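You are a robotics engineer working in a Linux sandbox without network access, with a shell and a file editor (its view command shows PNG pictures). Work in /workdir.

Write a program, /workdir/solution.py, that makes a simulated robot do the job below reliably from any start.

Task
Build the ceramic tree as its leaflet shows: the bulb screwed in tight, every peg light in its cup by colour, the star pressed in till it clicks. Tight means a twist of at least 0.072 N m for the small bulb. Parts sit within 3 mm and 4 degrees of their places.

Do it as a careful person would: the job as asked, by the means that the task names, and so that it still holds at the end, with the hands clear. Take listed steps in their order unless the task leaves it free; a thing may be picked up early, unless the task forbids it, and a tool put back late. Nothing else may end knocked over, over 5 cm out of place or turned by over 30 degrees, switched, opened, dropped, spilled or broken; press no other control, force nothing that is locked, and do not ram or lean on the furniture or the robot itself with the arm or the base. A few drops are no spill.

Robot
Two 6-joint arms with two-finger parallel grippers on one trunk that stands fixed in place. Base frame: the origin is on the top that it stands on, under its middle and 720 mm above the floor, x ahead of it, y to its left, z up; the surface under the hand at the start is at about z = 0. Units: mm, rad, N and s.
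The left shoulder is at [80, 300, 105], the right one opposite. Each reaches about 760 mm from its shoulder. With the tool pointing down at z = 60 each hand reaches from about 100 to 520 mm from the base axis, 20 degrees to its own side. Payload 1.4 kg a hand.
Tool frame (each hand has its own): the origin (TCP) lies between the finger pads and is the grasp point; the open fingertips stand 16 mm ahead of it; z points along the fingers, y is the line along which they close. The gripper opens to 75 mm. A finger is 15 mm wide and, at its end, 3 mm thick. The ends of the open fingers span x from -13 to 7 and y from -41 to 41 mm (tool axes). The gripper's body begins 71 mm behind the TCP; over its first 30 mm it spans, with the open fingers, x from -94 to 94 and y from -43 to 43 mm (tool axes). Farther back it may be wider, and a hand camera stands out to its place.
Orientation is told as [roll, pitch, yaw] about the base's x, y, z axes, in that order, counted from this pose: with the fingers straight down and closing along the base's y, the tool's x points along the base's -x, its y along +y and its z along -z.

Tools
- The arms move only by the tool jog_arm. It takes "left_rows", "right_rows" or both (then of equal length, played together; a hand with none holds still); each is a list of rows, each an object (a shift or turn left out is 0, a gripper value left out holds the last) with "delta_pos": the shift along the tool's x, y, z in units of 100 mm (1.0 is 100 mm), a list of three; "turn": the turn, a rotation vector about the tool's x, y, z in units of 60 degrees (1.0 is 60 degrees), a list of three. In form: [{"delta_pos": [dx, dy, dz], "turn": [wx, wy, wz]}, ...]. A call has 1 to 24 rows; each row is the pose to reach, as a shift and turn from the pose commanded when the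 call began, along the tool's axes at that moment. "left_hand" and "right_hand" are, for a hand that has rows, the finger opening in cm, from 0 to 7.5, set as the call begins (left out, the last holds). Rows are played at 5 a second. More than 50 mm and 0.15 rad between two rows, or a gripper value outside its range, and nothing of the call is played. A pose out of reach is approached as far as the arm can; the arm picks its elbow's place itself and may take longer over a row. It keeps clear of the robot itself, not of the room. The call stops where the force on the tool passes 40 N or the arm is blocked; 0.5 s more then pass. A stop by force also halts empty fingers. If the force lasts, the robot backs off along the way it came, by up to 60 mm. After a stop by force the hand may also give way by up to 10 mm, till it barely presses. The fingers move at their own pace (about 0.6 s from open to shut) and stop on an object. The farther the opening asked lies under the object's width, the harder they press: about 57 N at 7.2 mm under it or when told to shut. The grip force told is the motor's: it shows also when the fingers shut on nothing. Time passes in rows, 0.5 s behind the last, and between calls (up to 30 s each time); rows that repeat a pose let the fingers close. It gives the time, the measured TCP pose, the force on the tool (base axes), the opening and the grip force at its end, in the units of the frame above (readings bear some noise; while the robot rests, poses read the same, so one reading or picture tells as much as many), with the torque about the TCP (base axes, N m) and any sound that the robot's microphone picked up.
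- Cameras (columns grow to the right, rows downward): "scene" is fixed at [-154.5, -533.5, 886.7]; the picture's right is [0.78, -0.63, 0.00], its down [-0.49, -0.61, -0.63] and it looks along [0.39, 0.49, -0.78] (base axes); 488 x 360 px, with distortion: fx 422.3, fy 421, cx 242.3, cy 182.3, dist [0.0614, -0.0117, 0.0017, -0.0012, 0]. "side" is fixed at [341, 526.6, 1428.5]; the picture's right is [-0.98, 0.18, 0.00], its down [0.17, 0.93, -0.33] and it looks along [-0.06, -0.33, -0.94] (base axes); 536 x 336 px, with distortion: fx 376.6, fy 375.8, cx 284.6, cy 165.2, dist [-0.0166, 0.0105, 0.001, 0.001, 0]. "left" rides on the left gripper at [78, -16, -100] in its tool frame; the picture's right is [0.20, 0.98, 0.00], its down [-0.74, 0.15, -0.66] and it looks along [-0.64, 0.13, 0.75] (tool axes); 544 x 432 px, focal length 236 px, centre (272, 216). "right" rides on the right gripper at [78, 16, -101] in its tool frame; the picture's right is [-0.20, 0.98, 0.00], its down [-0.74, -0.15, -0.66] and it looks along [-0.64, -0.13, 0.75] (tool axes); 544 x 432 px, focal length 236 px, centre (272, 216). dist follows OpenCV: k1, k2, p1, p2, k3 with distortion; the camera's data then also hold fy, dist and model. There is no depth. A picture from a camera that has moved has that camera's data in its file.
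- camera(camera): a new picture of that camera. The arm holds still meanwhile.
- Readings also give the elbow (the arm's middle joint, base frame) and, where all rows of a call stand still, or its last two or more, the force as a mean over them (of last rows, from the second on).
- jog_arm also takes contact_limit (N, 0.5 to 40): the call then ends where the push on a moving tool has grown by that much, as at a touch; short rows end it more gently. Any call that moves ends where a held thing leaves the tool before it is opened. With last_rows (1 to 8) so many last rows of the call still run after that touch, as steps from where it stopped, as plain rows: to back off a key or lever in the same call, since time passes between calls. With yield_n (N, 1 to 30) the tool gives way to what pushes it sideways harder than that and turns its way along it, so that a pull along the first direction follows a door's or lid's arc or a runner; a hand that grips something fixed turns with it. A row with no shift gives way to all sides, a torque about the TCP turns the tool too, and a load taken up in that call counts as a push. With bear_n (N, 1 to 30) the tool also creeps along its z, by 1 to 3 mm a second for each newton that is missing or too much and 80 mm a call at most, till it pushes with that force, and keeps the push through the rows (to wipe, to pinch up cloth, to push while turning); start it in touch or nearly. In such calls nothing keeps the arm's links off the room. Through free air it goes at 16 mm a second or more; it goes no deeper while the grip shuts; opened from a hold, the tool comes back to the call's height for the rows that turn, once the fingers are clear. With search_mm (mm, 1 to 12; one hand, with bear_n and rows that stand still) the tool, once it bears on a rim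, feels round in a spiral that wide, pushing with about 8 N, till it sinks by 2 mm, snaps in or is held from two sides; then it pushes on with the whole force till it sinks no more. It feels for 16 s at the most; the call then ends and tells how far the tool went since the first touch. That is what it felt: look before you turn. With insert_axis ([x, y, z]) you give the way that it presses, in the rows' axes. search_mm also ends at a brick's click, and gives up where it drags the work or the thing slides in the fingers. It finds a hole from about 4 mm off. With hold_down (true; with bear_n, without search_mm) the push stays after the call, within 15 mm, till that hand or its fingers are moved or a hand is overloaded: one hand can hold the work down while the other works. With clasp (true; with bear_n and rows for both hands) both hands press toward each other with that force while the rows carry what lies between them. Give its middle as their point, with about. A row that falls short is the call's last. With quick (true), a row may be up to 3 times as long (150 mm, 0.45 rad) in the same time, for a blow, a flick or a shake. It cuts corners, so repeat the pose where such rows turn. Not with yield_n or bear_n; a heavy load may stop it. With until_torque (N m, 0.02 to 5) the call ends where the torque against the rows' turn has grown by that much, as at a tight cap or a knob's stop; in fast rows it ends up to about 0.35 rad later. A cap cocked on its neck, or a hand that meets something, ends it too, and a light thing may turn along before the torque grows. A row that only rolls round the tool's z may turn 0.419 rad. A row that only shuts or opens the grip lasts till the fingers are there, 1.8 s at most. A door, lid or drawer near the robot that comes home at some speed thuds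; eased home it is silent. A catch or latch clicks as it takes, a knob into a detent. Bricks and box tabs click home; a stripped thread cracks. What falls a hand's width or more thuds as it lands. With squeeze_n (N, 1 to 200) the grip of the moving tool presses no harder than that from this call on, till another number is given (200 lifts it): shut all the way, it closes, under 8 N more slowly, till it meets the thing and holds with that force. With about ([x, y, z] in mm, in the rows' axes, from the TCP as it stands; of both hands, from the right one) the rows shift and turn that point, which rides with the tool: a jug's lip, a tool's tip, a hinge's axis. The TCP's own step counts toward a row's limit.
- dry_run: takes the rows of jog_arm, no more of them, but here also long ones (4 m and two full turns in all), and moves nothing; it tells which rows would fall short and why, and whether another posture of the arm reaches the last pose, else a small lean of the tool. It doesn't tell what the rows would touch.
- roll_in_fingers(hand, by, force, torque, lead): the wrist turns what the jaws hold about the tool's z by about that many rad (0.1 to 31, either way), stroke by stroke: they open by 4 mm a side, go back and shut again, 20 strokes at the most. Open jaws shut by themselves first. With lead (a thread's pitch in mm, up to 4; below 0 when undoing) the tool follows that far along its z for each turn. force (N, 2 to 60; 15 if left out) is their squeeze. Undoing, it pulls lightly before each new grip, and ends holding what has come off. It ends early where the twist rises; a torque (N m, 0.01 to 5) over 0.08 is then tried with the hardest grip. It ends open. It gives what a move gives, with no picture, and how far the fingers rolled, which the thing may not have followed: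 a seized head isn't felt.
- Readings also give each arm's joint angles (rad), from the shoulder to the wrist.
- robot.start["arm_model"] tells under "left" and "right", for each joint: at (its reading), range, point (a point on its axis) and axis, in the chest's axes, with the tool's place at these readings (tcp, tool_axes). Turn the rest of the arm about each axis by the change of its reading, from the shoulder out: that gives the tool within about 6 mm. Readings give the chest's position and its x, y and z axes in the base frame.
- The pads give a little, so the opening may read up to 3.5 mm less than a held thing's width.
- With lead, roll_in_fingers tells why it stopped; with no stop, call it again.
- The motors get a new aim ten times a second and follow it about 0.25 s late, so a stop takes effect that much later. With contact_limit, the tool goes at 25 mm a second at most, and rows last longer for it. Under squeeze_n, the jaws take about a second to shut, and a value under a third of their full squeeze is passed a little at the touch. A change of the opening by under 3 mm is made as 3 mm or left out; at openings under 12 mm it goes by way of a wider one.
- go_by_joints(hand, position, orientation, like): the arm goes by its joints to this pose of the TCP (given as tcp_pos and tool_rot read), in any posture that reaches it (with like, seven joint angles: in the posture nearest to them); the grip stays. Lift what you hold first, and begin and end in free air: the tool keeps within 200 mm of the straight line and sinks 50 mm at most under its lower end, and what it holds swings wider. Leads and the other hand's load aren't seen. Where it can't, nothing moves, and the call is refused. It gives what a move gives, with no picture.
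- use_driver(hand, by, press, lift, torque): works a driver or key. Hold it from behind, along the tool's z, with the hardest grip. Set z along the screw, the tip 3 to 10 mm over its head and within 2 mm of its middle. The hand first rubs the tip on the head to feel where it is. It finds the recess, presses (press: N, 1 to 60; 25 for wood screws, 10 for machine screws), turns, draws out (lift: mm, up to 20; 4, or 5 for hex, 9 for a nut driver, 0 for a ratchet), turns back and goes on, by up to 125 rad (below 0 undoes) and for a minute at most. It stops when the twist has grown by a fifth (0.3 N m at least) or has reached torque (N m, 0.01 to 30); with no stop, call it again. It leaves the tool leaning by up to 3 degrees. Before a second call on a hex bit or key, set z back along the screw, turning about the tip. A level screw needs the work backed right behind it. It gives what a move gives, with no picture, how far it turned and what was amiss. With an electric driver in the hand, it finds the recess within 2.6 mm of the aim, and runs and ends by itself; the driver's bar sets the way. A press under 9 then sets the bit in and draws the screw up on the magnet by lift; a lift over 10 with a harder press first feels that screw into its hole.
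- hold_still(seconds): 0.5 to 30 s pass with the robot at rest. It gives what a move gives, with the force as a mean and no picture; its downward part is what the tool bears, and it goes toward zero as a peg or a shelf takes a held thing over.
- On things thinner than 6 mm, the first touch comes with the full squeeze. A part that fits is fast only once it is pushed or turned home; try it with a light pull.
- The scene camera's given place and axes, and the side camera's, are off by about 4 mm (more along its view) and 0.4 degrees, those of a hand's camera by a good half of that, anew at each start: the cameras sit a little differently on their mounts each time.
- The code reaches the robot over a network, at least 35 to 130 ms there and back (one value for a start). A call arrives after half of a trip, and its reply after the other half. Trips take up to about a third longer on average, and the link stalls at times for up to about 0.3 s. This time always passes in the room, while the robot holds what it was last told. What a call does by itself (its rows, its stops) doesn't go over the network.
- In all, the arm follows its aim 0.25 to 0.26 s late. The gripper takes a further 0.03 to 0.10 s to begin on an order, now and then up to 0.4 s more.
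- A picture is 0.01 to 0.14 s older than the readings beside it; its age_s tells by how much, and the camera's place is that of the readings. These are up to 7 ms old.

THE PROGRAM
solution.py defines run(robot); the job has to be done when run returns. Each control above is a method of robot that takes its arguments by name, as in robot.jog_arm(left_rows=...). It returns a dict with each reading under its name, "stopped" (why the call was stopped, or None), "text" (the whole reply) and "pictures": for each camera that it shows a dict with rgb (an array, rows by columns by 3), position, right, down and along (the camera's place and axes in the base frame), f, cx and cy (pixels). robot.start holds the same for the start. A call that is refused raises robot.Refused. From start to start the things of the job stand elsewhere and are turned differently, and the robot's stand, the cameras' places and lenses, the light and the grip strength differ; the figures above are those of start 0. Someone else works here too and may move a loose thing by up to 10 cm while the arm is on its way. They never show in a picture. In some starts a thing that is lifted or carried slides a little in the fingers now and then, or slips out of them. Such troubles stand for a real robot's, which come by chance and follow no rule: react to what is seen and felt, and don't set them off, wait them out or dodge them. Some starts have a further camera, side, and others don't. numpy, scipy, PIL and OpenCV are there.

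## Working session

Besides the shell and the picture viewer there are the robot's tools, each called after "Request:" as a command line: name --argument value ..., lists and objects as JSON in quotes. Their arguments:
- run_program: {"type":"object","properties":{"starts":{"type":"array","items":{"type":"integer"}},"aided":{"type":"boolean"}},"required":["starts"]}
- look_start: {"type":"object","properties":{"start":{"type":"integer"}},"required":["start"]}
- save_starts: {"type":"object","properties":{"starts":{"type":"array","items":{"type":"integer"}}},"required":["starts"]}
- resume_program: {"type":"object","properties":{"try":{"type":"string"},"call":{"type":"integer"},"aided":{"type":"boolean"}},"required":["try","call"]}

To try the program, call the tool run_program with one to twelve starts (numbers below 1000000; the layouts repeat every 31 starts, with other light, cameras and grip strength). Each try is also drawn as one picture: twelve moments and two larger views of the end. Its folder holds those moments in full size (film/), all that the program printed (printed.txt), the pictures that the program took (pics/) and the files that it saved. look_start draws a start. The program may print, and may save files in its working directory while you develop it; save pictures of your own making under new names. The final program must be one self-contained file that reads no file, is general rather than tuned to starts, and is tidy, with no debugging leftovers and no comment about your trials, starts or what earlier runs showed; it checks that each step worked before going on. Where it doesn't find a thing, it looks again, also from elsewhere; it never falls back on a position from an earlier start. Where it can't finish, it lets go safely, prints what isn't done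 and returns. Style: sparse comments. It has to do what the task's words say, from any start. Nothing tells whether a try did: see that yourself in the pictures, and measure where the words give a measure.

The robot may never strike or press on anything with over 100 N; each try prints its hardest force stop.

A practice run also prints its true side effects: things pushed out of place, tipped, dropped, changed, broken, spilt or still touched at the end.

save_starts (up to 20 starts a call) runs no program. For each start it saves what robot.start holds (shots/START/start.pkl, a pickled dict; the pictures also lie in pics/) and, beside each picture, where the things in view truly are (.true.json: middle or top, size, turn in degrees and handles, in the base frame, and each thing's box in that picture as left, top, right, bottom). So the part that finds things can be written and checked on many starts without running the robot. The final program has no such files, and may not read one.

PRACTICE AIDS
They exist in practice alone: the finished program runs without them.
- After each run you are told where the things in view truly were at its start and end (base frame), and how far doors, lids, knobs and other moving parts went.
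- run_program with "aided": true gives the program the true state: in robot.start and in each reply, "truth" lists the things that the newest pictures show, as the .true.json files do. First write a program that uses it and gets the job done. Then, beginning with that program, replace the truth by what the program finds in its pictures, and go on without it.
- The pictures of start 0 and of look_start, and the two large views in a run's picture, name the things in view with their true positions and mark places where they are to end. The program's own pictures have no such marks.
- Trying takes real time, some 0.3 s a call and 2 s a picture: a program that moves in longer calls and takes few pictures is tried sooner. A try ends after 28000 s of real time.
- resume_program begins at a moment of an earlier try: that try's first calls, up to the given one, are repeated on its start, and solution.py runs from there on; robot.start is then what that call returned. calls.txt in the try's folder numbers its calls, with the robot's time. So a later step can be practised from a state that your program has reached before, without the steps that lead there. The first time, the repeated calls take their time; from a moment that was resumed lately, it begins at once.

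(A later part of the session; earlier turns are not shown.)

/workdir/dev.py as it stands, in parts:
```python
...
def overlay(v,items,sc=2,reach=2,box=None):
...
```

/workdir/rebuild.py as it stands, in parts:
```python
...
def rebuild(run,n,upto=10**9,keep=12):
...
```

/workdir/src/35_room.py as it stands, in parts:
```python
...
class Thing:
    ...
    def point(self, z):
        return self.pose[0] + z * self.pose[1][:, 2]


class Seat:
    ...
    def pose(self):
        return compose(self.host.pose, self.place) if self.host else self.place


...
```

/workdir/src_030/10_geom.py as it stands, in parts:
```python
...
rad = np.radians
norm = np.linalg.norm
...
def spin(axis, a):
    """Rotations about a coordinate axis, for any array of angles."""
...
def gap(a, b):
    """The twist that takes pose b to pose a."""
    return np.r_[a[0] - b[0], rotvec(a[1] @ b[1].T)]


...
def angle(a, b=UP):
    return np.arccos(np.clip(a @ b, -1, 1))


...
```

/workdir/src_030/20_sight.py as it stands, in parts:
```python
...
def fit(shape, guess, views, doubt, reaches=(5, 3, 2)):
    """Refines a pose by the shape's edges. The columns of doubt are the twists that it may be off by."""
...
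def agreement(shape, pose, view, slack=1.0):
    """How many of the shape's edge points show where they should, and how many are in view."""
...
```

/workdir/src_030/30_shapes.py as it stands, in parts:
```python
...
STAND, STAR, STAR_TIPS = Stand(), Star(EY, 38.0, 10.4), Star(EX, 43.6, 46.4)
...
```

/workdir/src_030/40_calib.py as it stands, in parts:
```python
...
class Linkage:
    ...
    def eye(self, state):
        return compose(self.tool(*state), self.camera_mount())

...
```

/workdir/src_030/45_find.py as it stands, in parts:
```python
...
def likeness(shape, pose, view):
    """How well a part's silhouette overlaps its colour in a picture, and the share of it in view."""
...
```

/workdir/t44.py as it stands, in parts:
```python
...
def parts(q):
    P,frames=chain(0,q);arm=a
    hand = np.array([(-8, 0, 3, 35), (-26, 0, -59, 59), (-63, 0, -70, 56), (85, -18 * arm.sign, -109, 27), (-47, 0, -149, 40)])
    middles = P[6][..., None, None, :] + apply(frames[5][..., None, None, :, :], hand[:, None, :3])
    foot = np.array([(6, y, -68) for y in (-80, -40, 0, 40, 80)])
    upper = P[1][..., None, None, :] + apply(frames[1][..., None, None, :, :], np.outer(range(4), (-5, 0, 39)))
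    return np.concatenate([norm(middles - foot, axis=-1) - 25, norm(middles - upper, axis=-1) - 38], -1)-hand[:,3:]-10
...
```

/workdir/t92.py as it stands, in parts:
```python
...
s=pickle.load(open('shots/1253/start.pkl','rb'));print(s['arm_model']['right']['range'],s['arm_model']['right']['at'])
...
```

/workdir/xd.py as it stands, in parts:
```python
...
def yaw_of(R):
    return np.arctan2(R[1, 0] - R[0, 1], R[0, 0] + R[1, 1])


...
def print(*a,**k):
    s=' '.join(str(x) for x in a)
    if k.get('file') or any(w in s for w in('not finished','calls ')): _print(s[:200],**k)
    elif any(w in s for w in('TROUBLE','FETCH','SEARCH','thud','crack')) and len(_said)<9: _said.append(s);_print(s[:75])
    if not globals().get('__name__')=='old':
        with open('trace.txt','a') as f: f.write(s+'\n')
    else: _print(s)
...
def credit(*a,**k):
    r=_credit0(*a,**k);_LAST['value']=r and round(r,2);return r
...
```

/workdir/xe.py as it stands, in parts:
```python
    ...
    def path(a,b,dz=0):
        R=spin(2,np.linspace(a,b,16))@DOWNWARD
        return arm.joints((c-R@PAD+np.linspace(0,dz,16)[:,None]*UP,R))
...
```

View /workdir/v/a1.png

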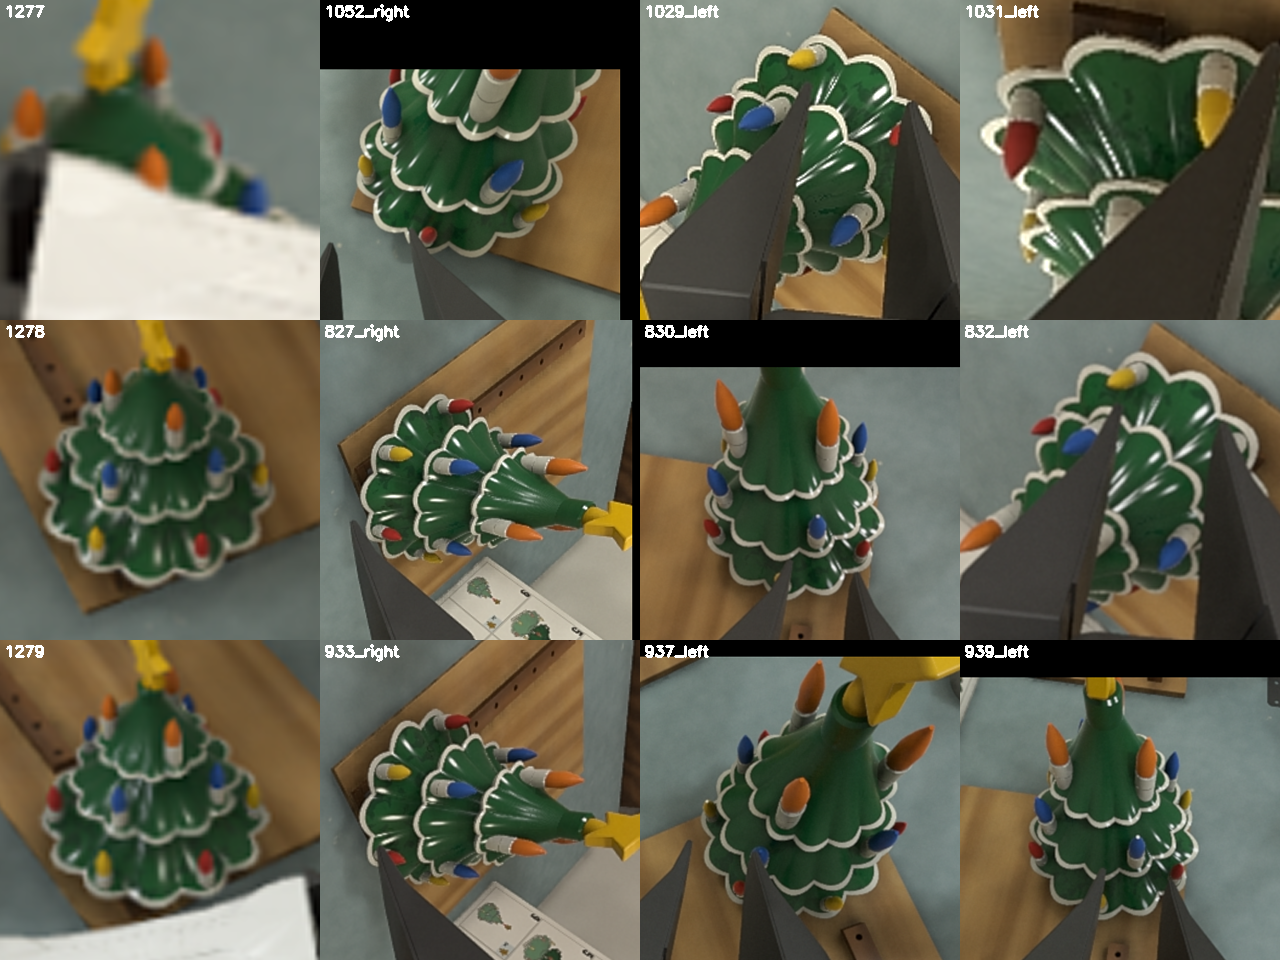

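View /workdir/v/a2.png

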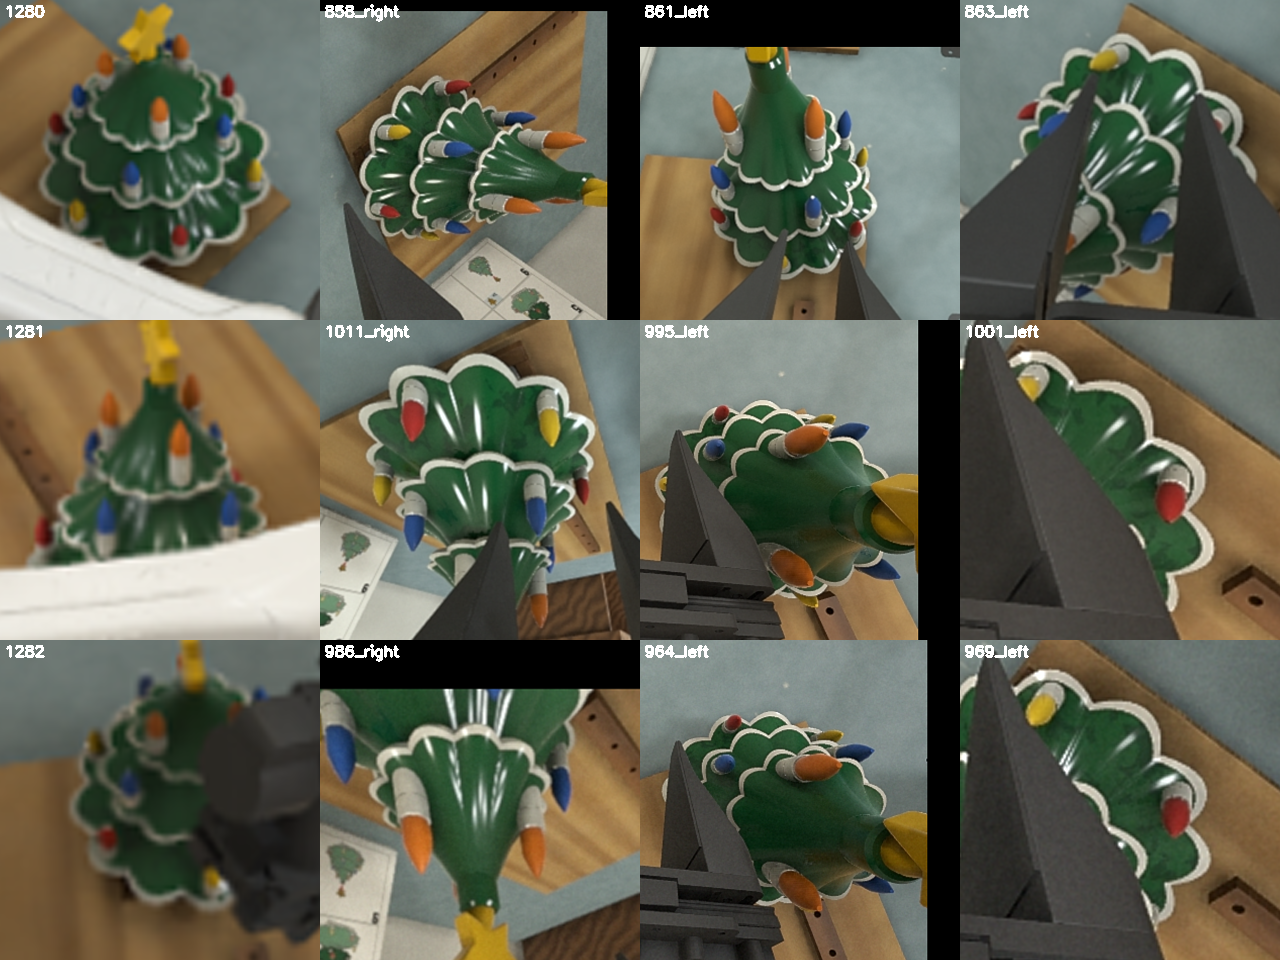

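View /workdir/v/a3.png

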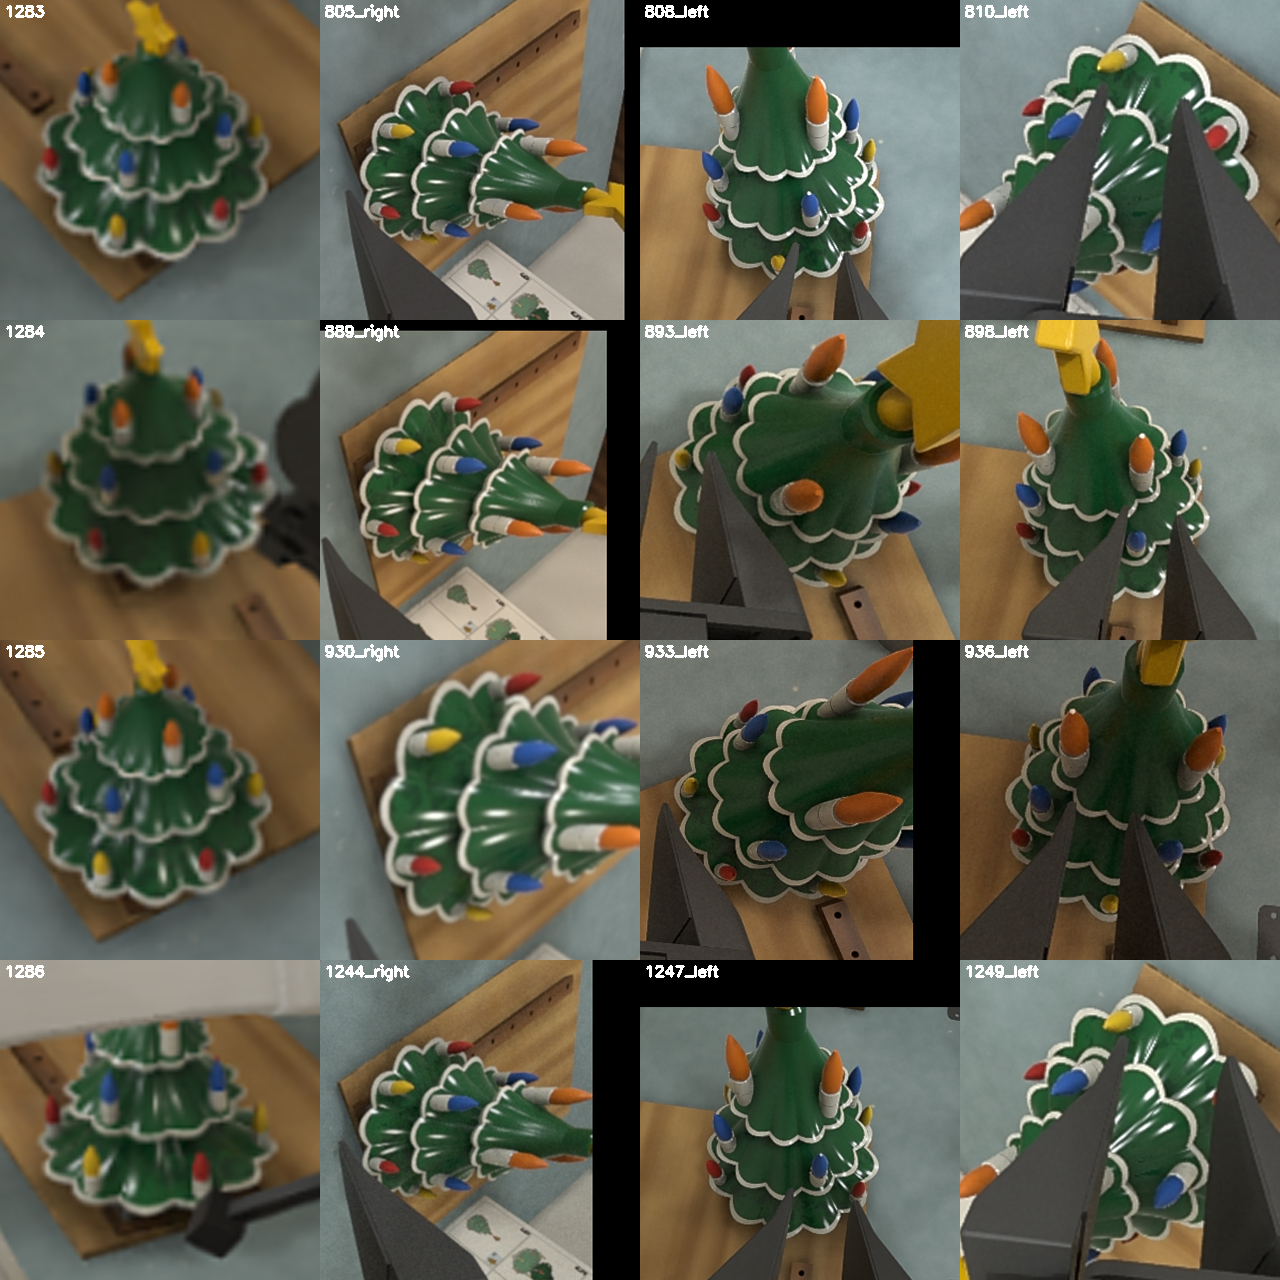

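```bash
cd /workdir && export OMP_NUM_THREADS=1 OPENBLAS_NUM_THREADS=1; cat > t105.py <<'E'
from rebuild import *
for n in sys.argv[2:]:
    j,V=rebuild(sys.argv[1],n,keep=14);r=j.room;out=[]
    for p in r.parts:
        if isinstance(p.shape,Tier):
            g=gap(p.pose,p.seat.pose());out.append(f"| {p.shape.name[:3]} {norm(g[:2]):.1f}mm {np.degrees(g[5]):.1f}d:")
        else:
            c=[x for v in V if (x:=credit(r,p.shape,p.pose,[v],p)) is not None]
            out.append(f"{p.shape.name[0]}{max(c,default=-1):.2f}")
            if p.shape is STAR:
                best=max(((fit(STAR,(p.pose[0],p.pose[1]@spin(2,a)),V[-9:],np.diag([1,1,3,.03,.03,.1]))) for a in rad(np.arange(0,180,15))),key=lambda q:sum(agreement(STAR,q,v)[0] for v in V[-9:]))
                out.append(f"star dz{(best[0]-p.pose[0])[2]:.1f} yaw{np.degrees(yaw_of(best[1]))%180:.0f} tilt{np.degrees(angle(best[1][:,2])):.1f} hits{sum(agreement(STAR,best,v)[0] for v in V[-9:])}")
    print(n,' '.join(out),flush=True)
E
(python t105.py 038 1277 1278 1279 1280 1281 > o1.txt 2>&1 & python t105.py 038 1282 1283 1284 1285 1286 > o2.txt 2>&1; wait); cat o1.txt o2.txt
```

```text
1277 | lar 1.9mm 0.7d: r0.87 y0.82 r0.86 y0.90 r0.89 y0.90 | med 0.9mm -0.6d: b0.92 b0.90 b0.86 b0.90 | sma 1.0mm -0.4d: o0.83 o0.83 o0.88 s0.85 star dz-0.1 yaw89 tilt0.9 hits528
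1278 | lar 1.9mm 0.6d: r0.76 y0.75 r0.64 y0.67 r0.91 y0.83 | med 1.1mm -0.8d: b0.79 b0.66 b0.88 b0.93 | sma 1.5mm 0.1d: o0.89 o0.84 o0.91 s0.81 star dz0.6 yaw92 tilt1.1 hits366
1279 | lar 2.7mm -0.7d: r0.75 y0.84 r0.73 y0.83 r0.90 y0.79 | med 1.8mm 0.7d: b0.86 b0.72 b0.86 b0.91 | sma 2.4mm 0.1d: o0.90 o0.88 o0.87 s0.76 star dz0.3 yaw95 tilt0.3 hits298
1280 | lar 1.4mm -0.7d: r0.75 y0.69 r0.81 y0.85 r0.84 y0.83 | med 0.2mm 1.1d: b0.78 b0.87 b0.79 b0.86 | sma 0.7mm 0.4d: o0.87 o0.87 o0.90 s0.83 star dz0.3 yaw90 tilt0.4 hits176
1281 | lar 2.1mm 0.2d: r0.93 y0.90 r0.78 y0.81 r0.90 y0.87 | med 1.2mm -0.7d: b0.87 b0.80 b0.90 b0.93 | sma 1.8mm -0.7d: o0.89 o0.76 o0.87 s0.83 star dz0.2 yaw90 tilt0.9 hits301
1282 | lar 1.6mm -0.3d: r0.76 y0.78 r0.83 y0.79 r0.87 y0.83 | med 0.2mm -0.2d: b0.89 b0.82 b0.84 b0.83 | sma 1.1mm 1.6d: o0.90 o0.87 o0.86 s0.84 star dz0.1 yaw91 tilt1.0 hits352
1283 | lar 0.3mm -0.2d: r0.77 y0.78 r0.82 y0.74 r0.83 y0.81 | med 2.0mm -0.9d: b0.72 b0.83 b0.87 b0.92 | sma 2.5mm -0.3d: o0.84 o0.85 o0.85 s0.93 star dz-0.6 yaw89 tilt0.9 hits284
1284 | lar 0.7mm 0.4d: r0.82 y0.86 r0.82 y0.78 r0.88 y0.92 | med 1.2mm 0.1d: b0.89 b0.82 b0.83 b0.90 | sma 1.7mm -1.3d: o0.87 o0.81 o0.85 s0.85 star dz0.5 yaw91 tilt2.6 hits357
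1285 | lar 1.7mm 1.3d: r0.80 y0.82 r0.94 y0.79 r0.88 y0.76 | med 1.2mm 0.3d: b0.90 b0.77 b0.92 b0.83 | sma 0.5mm 1.2d: o0.91 o0.92 o0.79 s0.91 star dz0.4 yaw91 tilt1.2 hits463
1286 | lar 1.3mm -0.3d: r0.79 y0.87 r0.79 y0.85 r0.92 y0.88 | med 2.0mm 0.9d: b0.79 b0.74 b0.85 b0.93 | sma 2.2mm 0.3d: o0.84 o0.81 o0.79 s0.81 star dz0.8 yaw71 tilt2.9 hits163
```

View /workdir/runs/038_start1286/film.png

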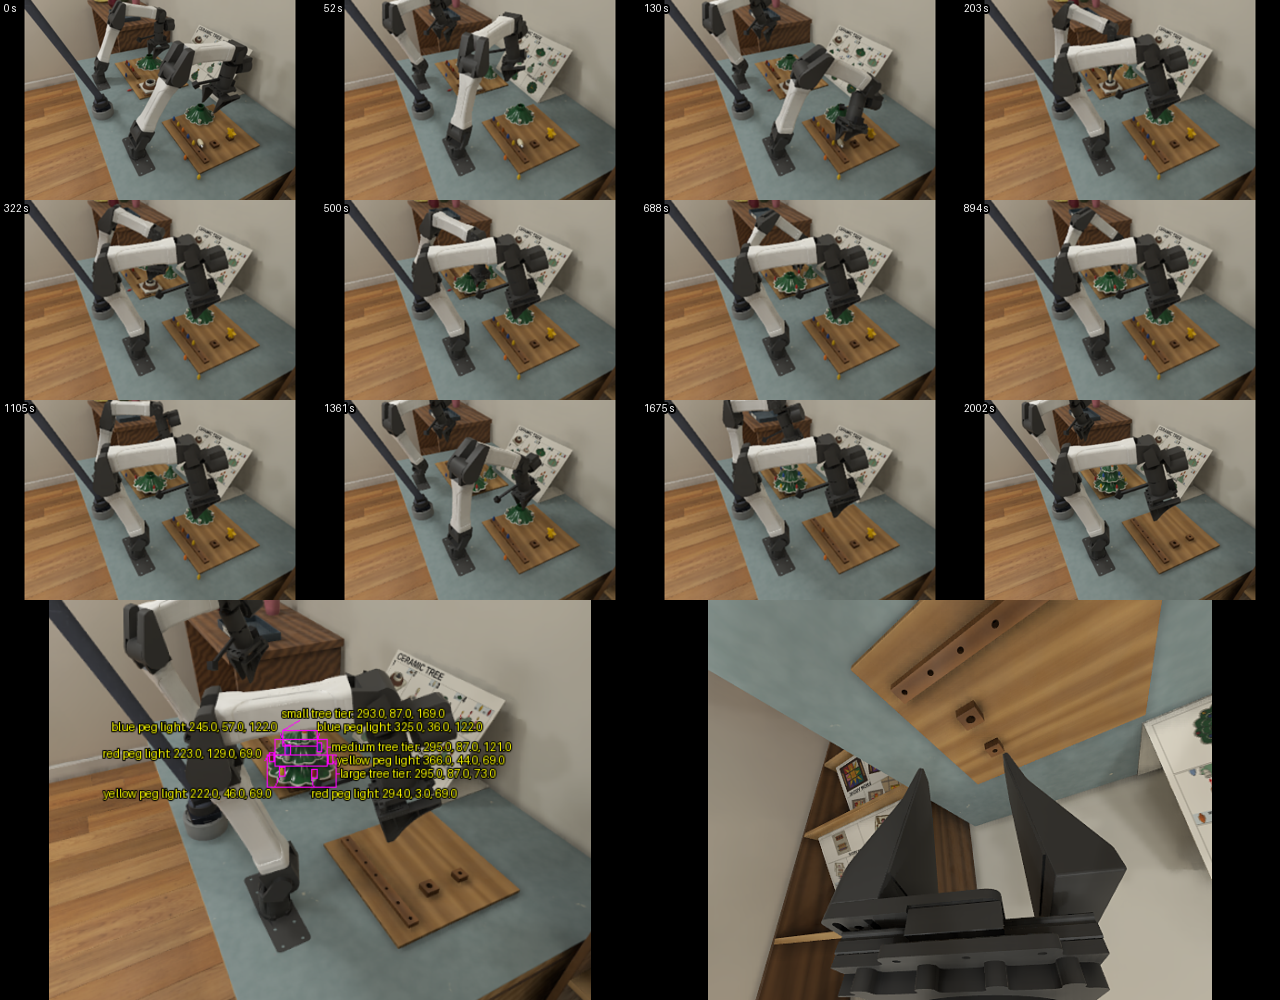

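```bash
cd /workdir && export OMP_NUM_THREADS=1 OPENBLAS_NUM_THREADS=1; cat > t106.py <<'E'
from rebuild import *
rows=[]
for n in sys.argv[2:]:
    j,V=rebuild(sys.argv[1],n,keep=14);r=j.room;p=r.parts[-1];ims=[]
    for v in V:
        l=likeness(STAR,p.pose,v)
        if l[1]>0.15 and l[0]>0.3:
            S=[(agreement(STAR,q:=fit(STAR,(p.pose[0],p.pose[1]@spin(2,rad(a))),[v],np.diag([1.5,1.5,1.5,.01,.01,1e-4])),v,.8),a) for a in range(-24,25,3)]
            h,a=max(S,key=lambda s:s[0][0]/max(s[0][1],1))
            print(n,v.n,np.round(l,2),'best yaw',round(np.degrees(yaw_of(p.pose[1]))+a)%180,h)
            d=norm(p.point(36)-v.eye[0]);im=overlay(v,[(STAR,fit(STAR,p.pose,[v],np.diag([1.5,1.5,1.5,.01,.01,1e-4])))],3,box=(p.point(30),50*v.f/d))
            im=cv2.resize(im,(320,320));cv2.putText(im,f'{n} {v.n}',(4,16),0,.5,(255,255,255),2);ims.append(im)
    ims=ims[-4:];rows.append(np.hstack(ims+[np.zeros((320,320,3),'u1')]*(4-len(ims))))
cv2.imwrite('v/a.png',np.vstack(rows))
E
python t106.py 038 1286 1279 1278; ls runs/038_start1286/pics/*.png | sed 's/.*\///;s/.png//;s/_left/L/;s/_right/R/' | sort -n | tr '\n' ' '
```

```text
1286 1214 [0.47 1.  ] best yaw 93 [ 28 131]
1286 1217 [0.56 1.  ] best yaw 69 [ 34 146]
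1286 1234 [0.74 0.74] best yaw 93 [ 44 122]
1286 1237 [0.81 0.79] best yaw 93 [ 48 128]
1286 1240 [0.62 0.98] best yaw 90 [52 89]
1286 1241 [0.62 0.97] best yaw 90 [56 89]
1286 1249 [0.87 0.32] best yaw 93 [58 71]
1279 902 [0.43 0.98] best yaw 91 [ 27 132]
1279 904 [0.62 0.97] best yaw 91 [ 37 134]
1279 909 [0.57 1.  ] best yaw 94 [ 40 136]
1279 924 [0.71 0.78] best yaw 94 [ 40 123]
1279 927 [0.7  0.99] best yaw 91 [65 90]
1279 928 [0.71 0.99] best yaw 91 [65 90]
1279 933 [0.76 1.  ] best yaw 91 [ 97 138]
1279 937 [0.88 0.27] best yaw 91 [ 97 172]
1279 941 [0.75 0.17] best yaw 88 [28 48]
1278 787 [0.46 1.  ] best yaw 75 [ 35 118]
1278 791 [0.55 1.  ] best yaw 69 [ 42 139]
1278 810 [0.81 0.78] best yaw 93 [ 56 113]
1278 815 [0.81 0.78] best yaw 93 [ 55 114]
1278 820 [0.78 0.77] best yaw 93 [ 55 115]
1278 823 [0.81 1.  ] best yaw 93 [ 69 105]
1278 824 [0.79 1.  ] best yaw 93 [ 66 104]
1278 827 [0.85 0.54] best yaw 93 [47 89]
1278 832 [0.86 0.24] best yaw 96 [49 63]
000L 000R 000_scene 000_side 005L 007L 010L 012L 015L 017L 020L 022L 025L 027L 030L 038R 040R 043R 045R 048R 050R 053R 055R 058R 060R 063R 070R 077R 081R 084R 112R 119L 133L 145L 157L 168L 180L 191L 199L 204L 210L 213L 216L 235L 240L 248L 251L 255L 262L 265L 270L 275L 279L 281L 293L 296L 301L 312L 319L 321L 405L 408L 495L 499L 587L 591L 668L 673L 677L 683L 685L 687L 690L 697L 701L 704L 725L 728L 732R 740R 743R 746R 759R 762R 766R 772R 778R 781R 795R 798R 802R 812R 815R 818R 831R 834R 839L 843L 852L 856R 862R 865R 872R 876R 895R 900L 909L 913L 917L 927L 930L 935R 942R 945R 948R 960R 963R 970L 976L 980L 983L 988L 991L 995L 1000L 1003L 1005L 1012L 1015L 1019L 1024L 1037L 1041L 1049L 1052L 1056L 1073L 1077L 1083L 1086L 1089L 1098L 1101L 1106R 1111R 1114R 1116R 1147R 1150R 1154R 1161R 1165R 1167R 1169R 1178R 1182R 1188L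 1192L 1198L 1203R 1209R 1214R 1217R 1234R 1237R 1240R 1241R 1244R 1247L 1249L 1251L 1254L 1259L 
```

View /workdir/v/a.png

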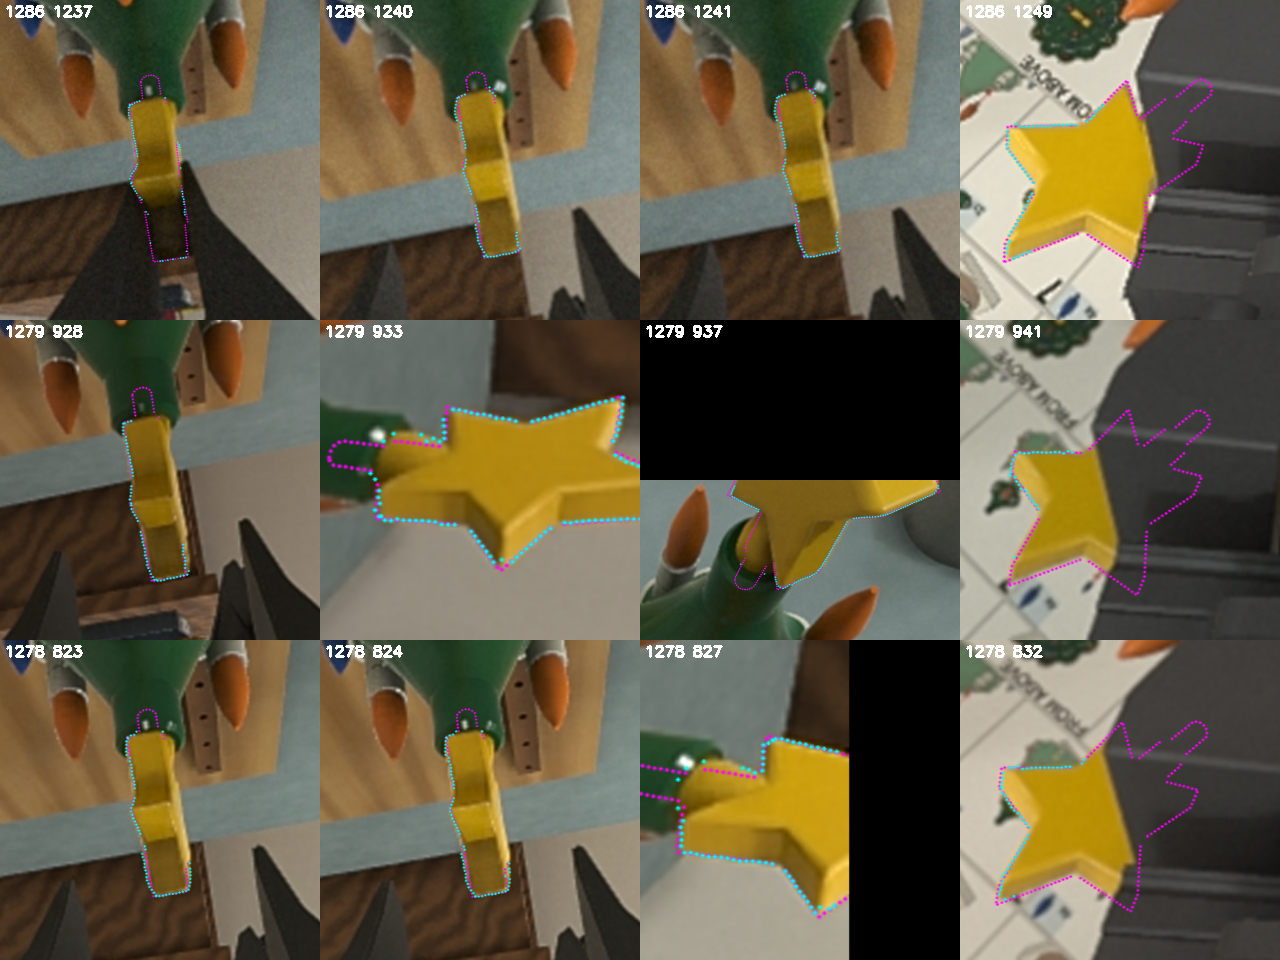

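```bash
cd /workdir && for n in 1277 1278 1279 1280 1281 1282 1283 1284 1285 1286; do echo "$n relax: $(grep go_by_joints runs/038_start$n/calls.txt | cut -d' ' -f1 | tr '\n' ' ') pics $(ls runs/038_start$n/pics/*.png | wc -l)"; done; cat > t107.py <<'E'
import sys,glob,os,cv2,numpy as np
run,lo,hi=sys.argv[1],int(sys.argv[2]),int(sys.argv[3])
fs=[f for f in sorted(glob.glob(f'runs/{run}/pics/*.png'),key=lambda f:int(os.path.basename(f).split('_')[0])) if lo<=int(os.path.basename(f).split('_')[0])<=hi]
ims=[]
for f in fs:
    im=cv2.resize(cv2.imread(f)[120:340,150:400],(210,185));cv2.putText(im,os.path.basename(f)[:-4],(3,14),0,.45,(255,255,255),1);ims.append(im)
while len(ims)%7: ims.append(0*ims[0])
cv2.imwrite(sys.argv[4] if len(sys.argv)>4 else 'v/a.png',np.vstack([np.hstack(ims[i:i+7]) for i in range(0,len(ims),7)]))
E
python t107.py 038_start1286 296 730
```

```text
1277 relax: 1 27  pics 170
1278 relax: 1 27  pics 155
1279 relax: 1 27  pics 186
1280 relax: 1 27  pics 162
1281 relax: 1 27  pics 184
1282 relax: 1 27  pics 185
1283 relax: 1 27  pics 154
1284 relax: 1 27  pics 166
1285 relax: 1 27  pics 170
1286 relax: 1 27  pics 173
```

View /workdir/v/a.png

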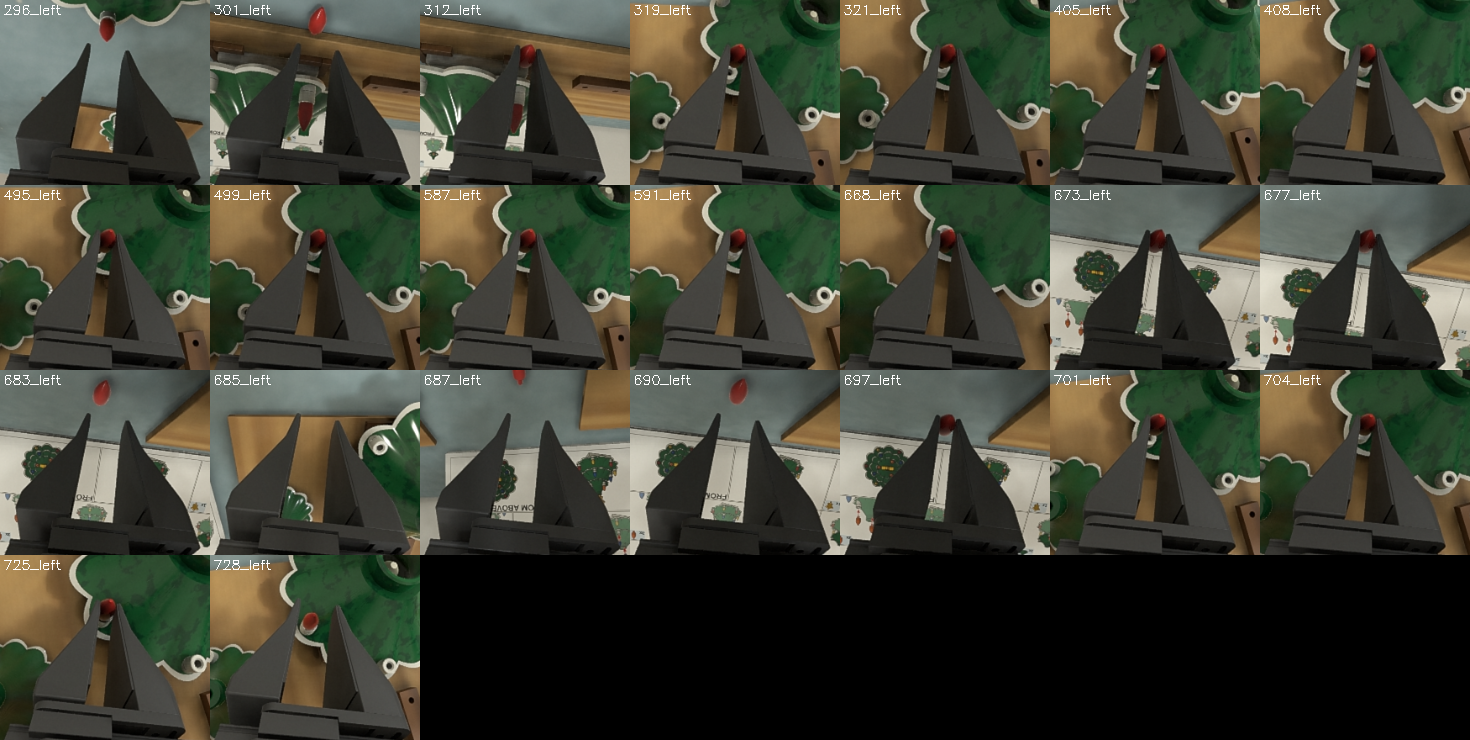

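```bash
cd /workdir && sed -i 's/(210,185))/(156,137))/; s/%7/%12/; s/i:i+7/i:i+12/; s/len(ims),7)/len(ims),12)/' t107.py && for n in 1277 1279 1281 1282 1285; do python t107.py 038_start$n 64 9999 v/s$n.png; done
```

```text
(no output)
```

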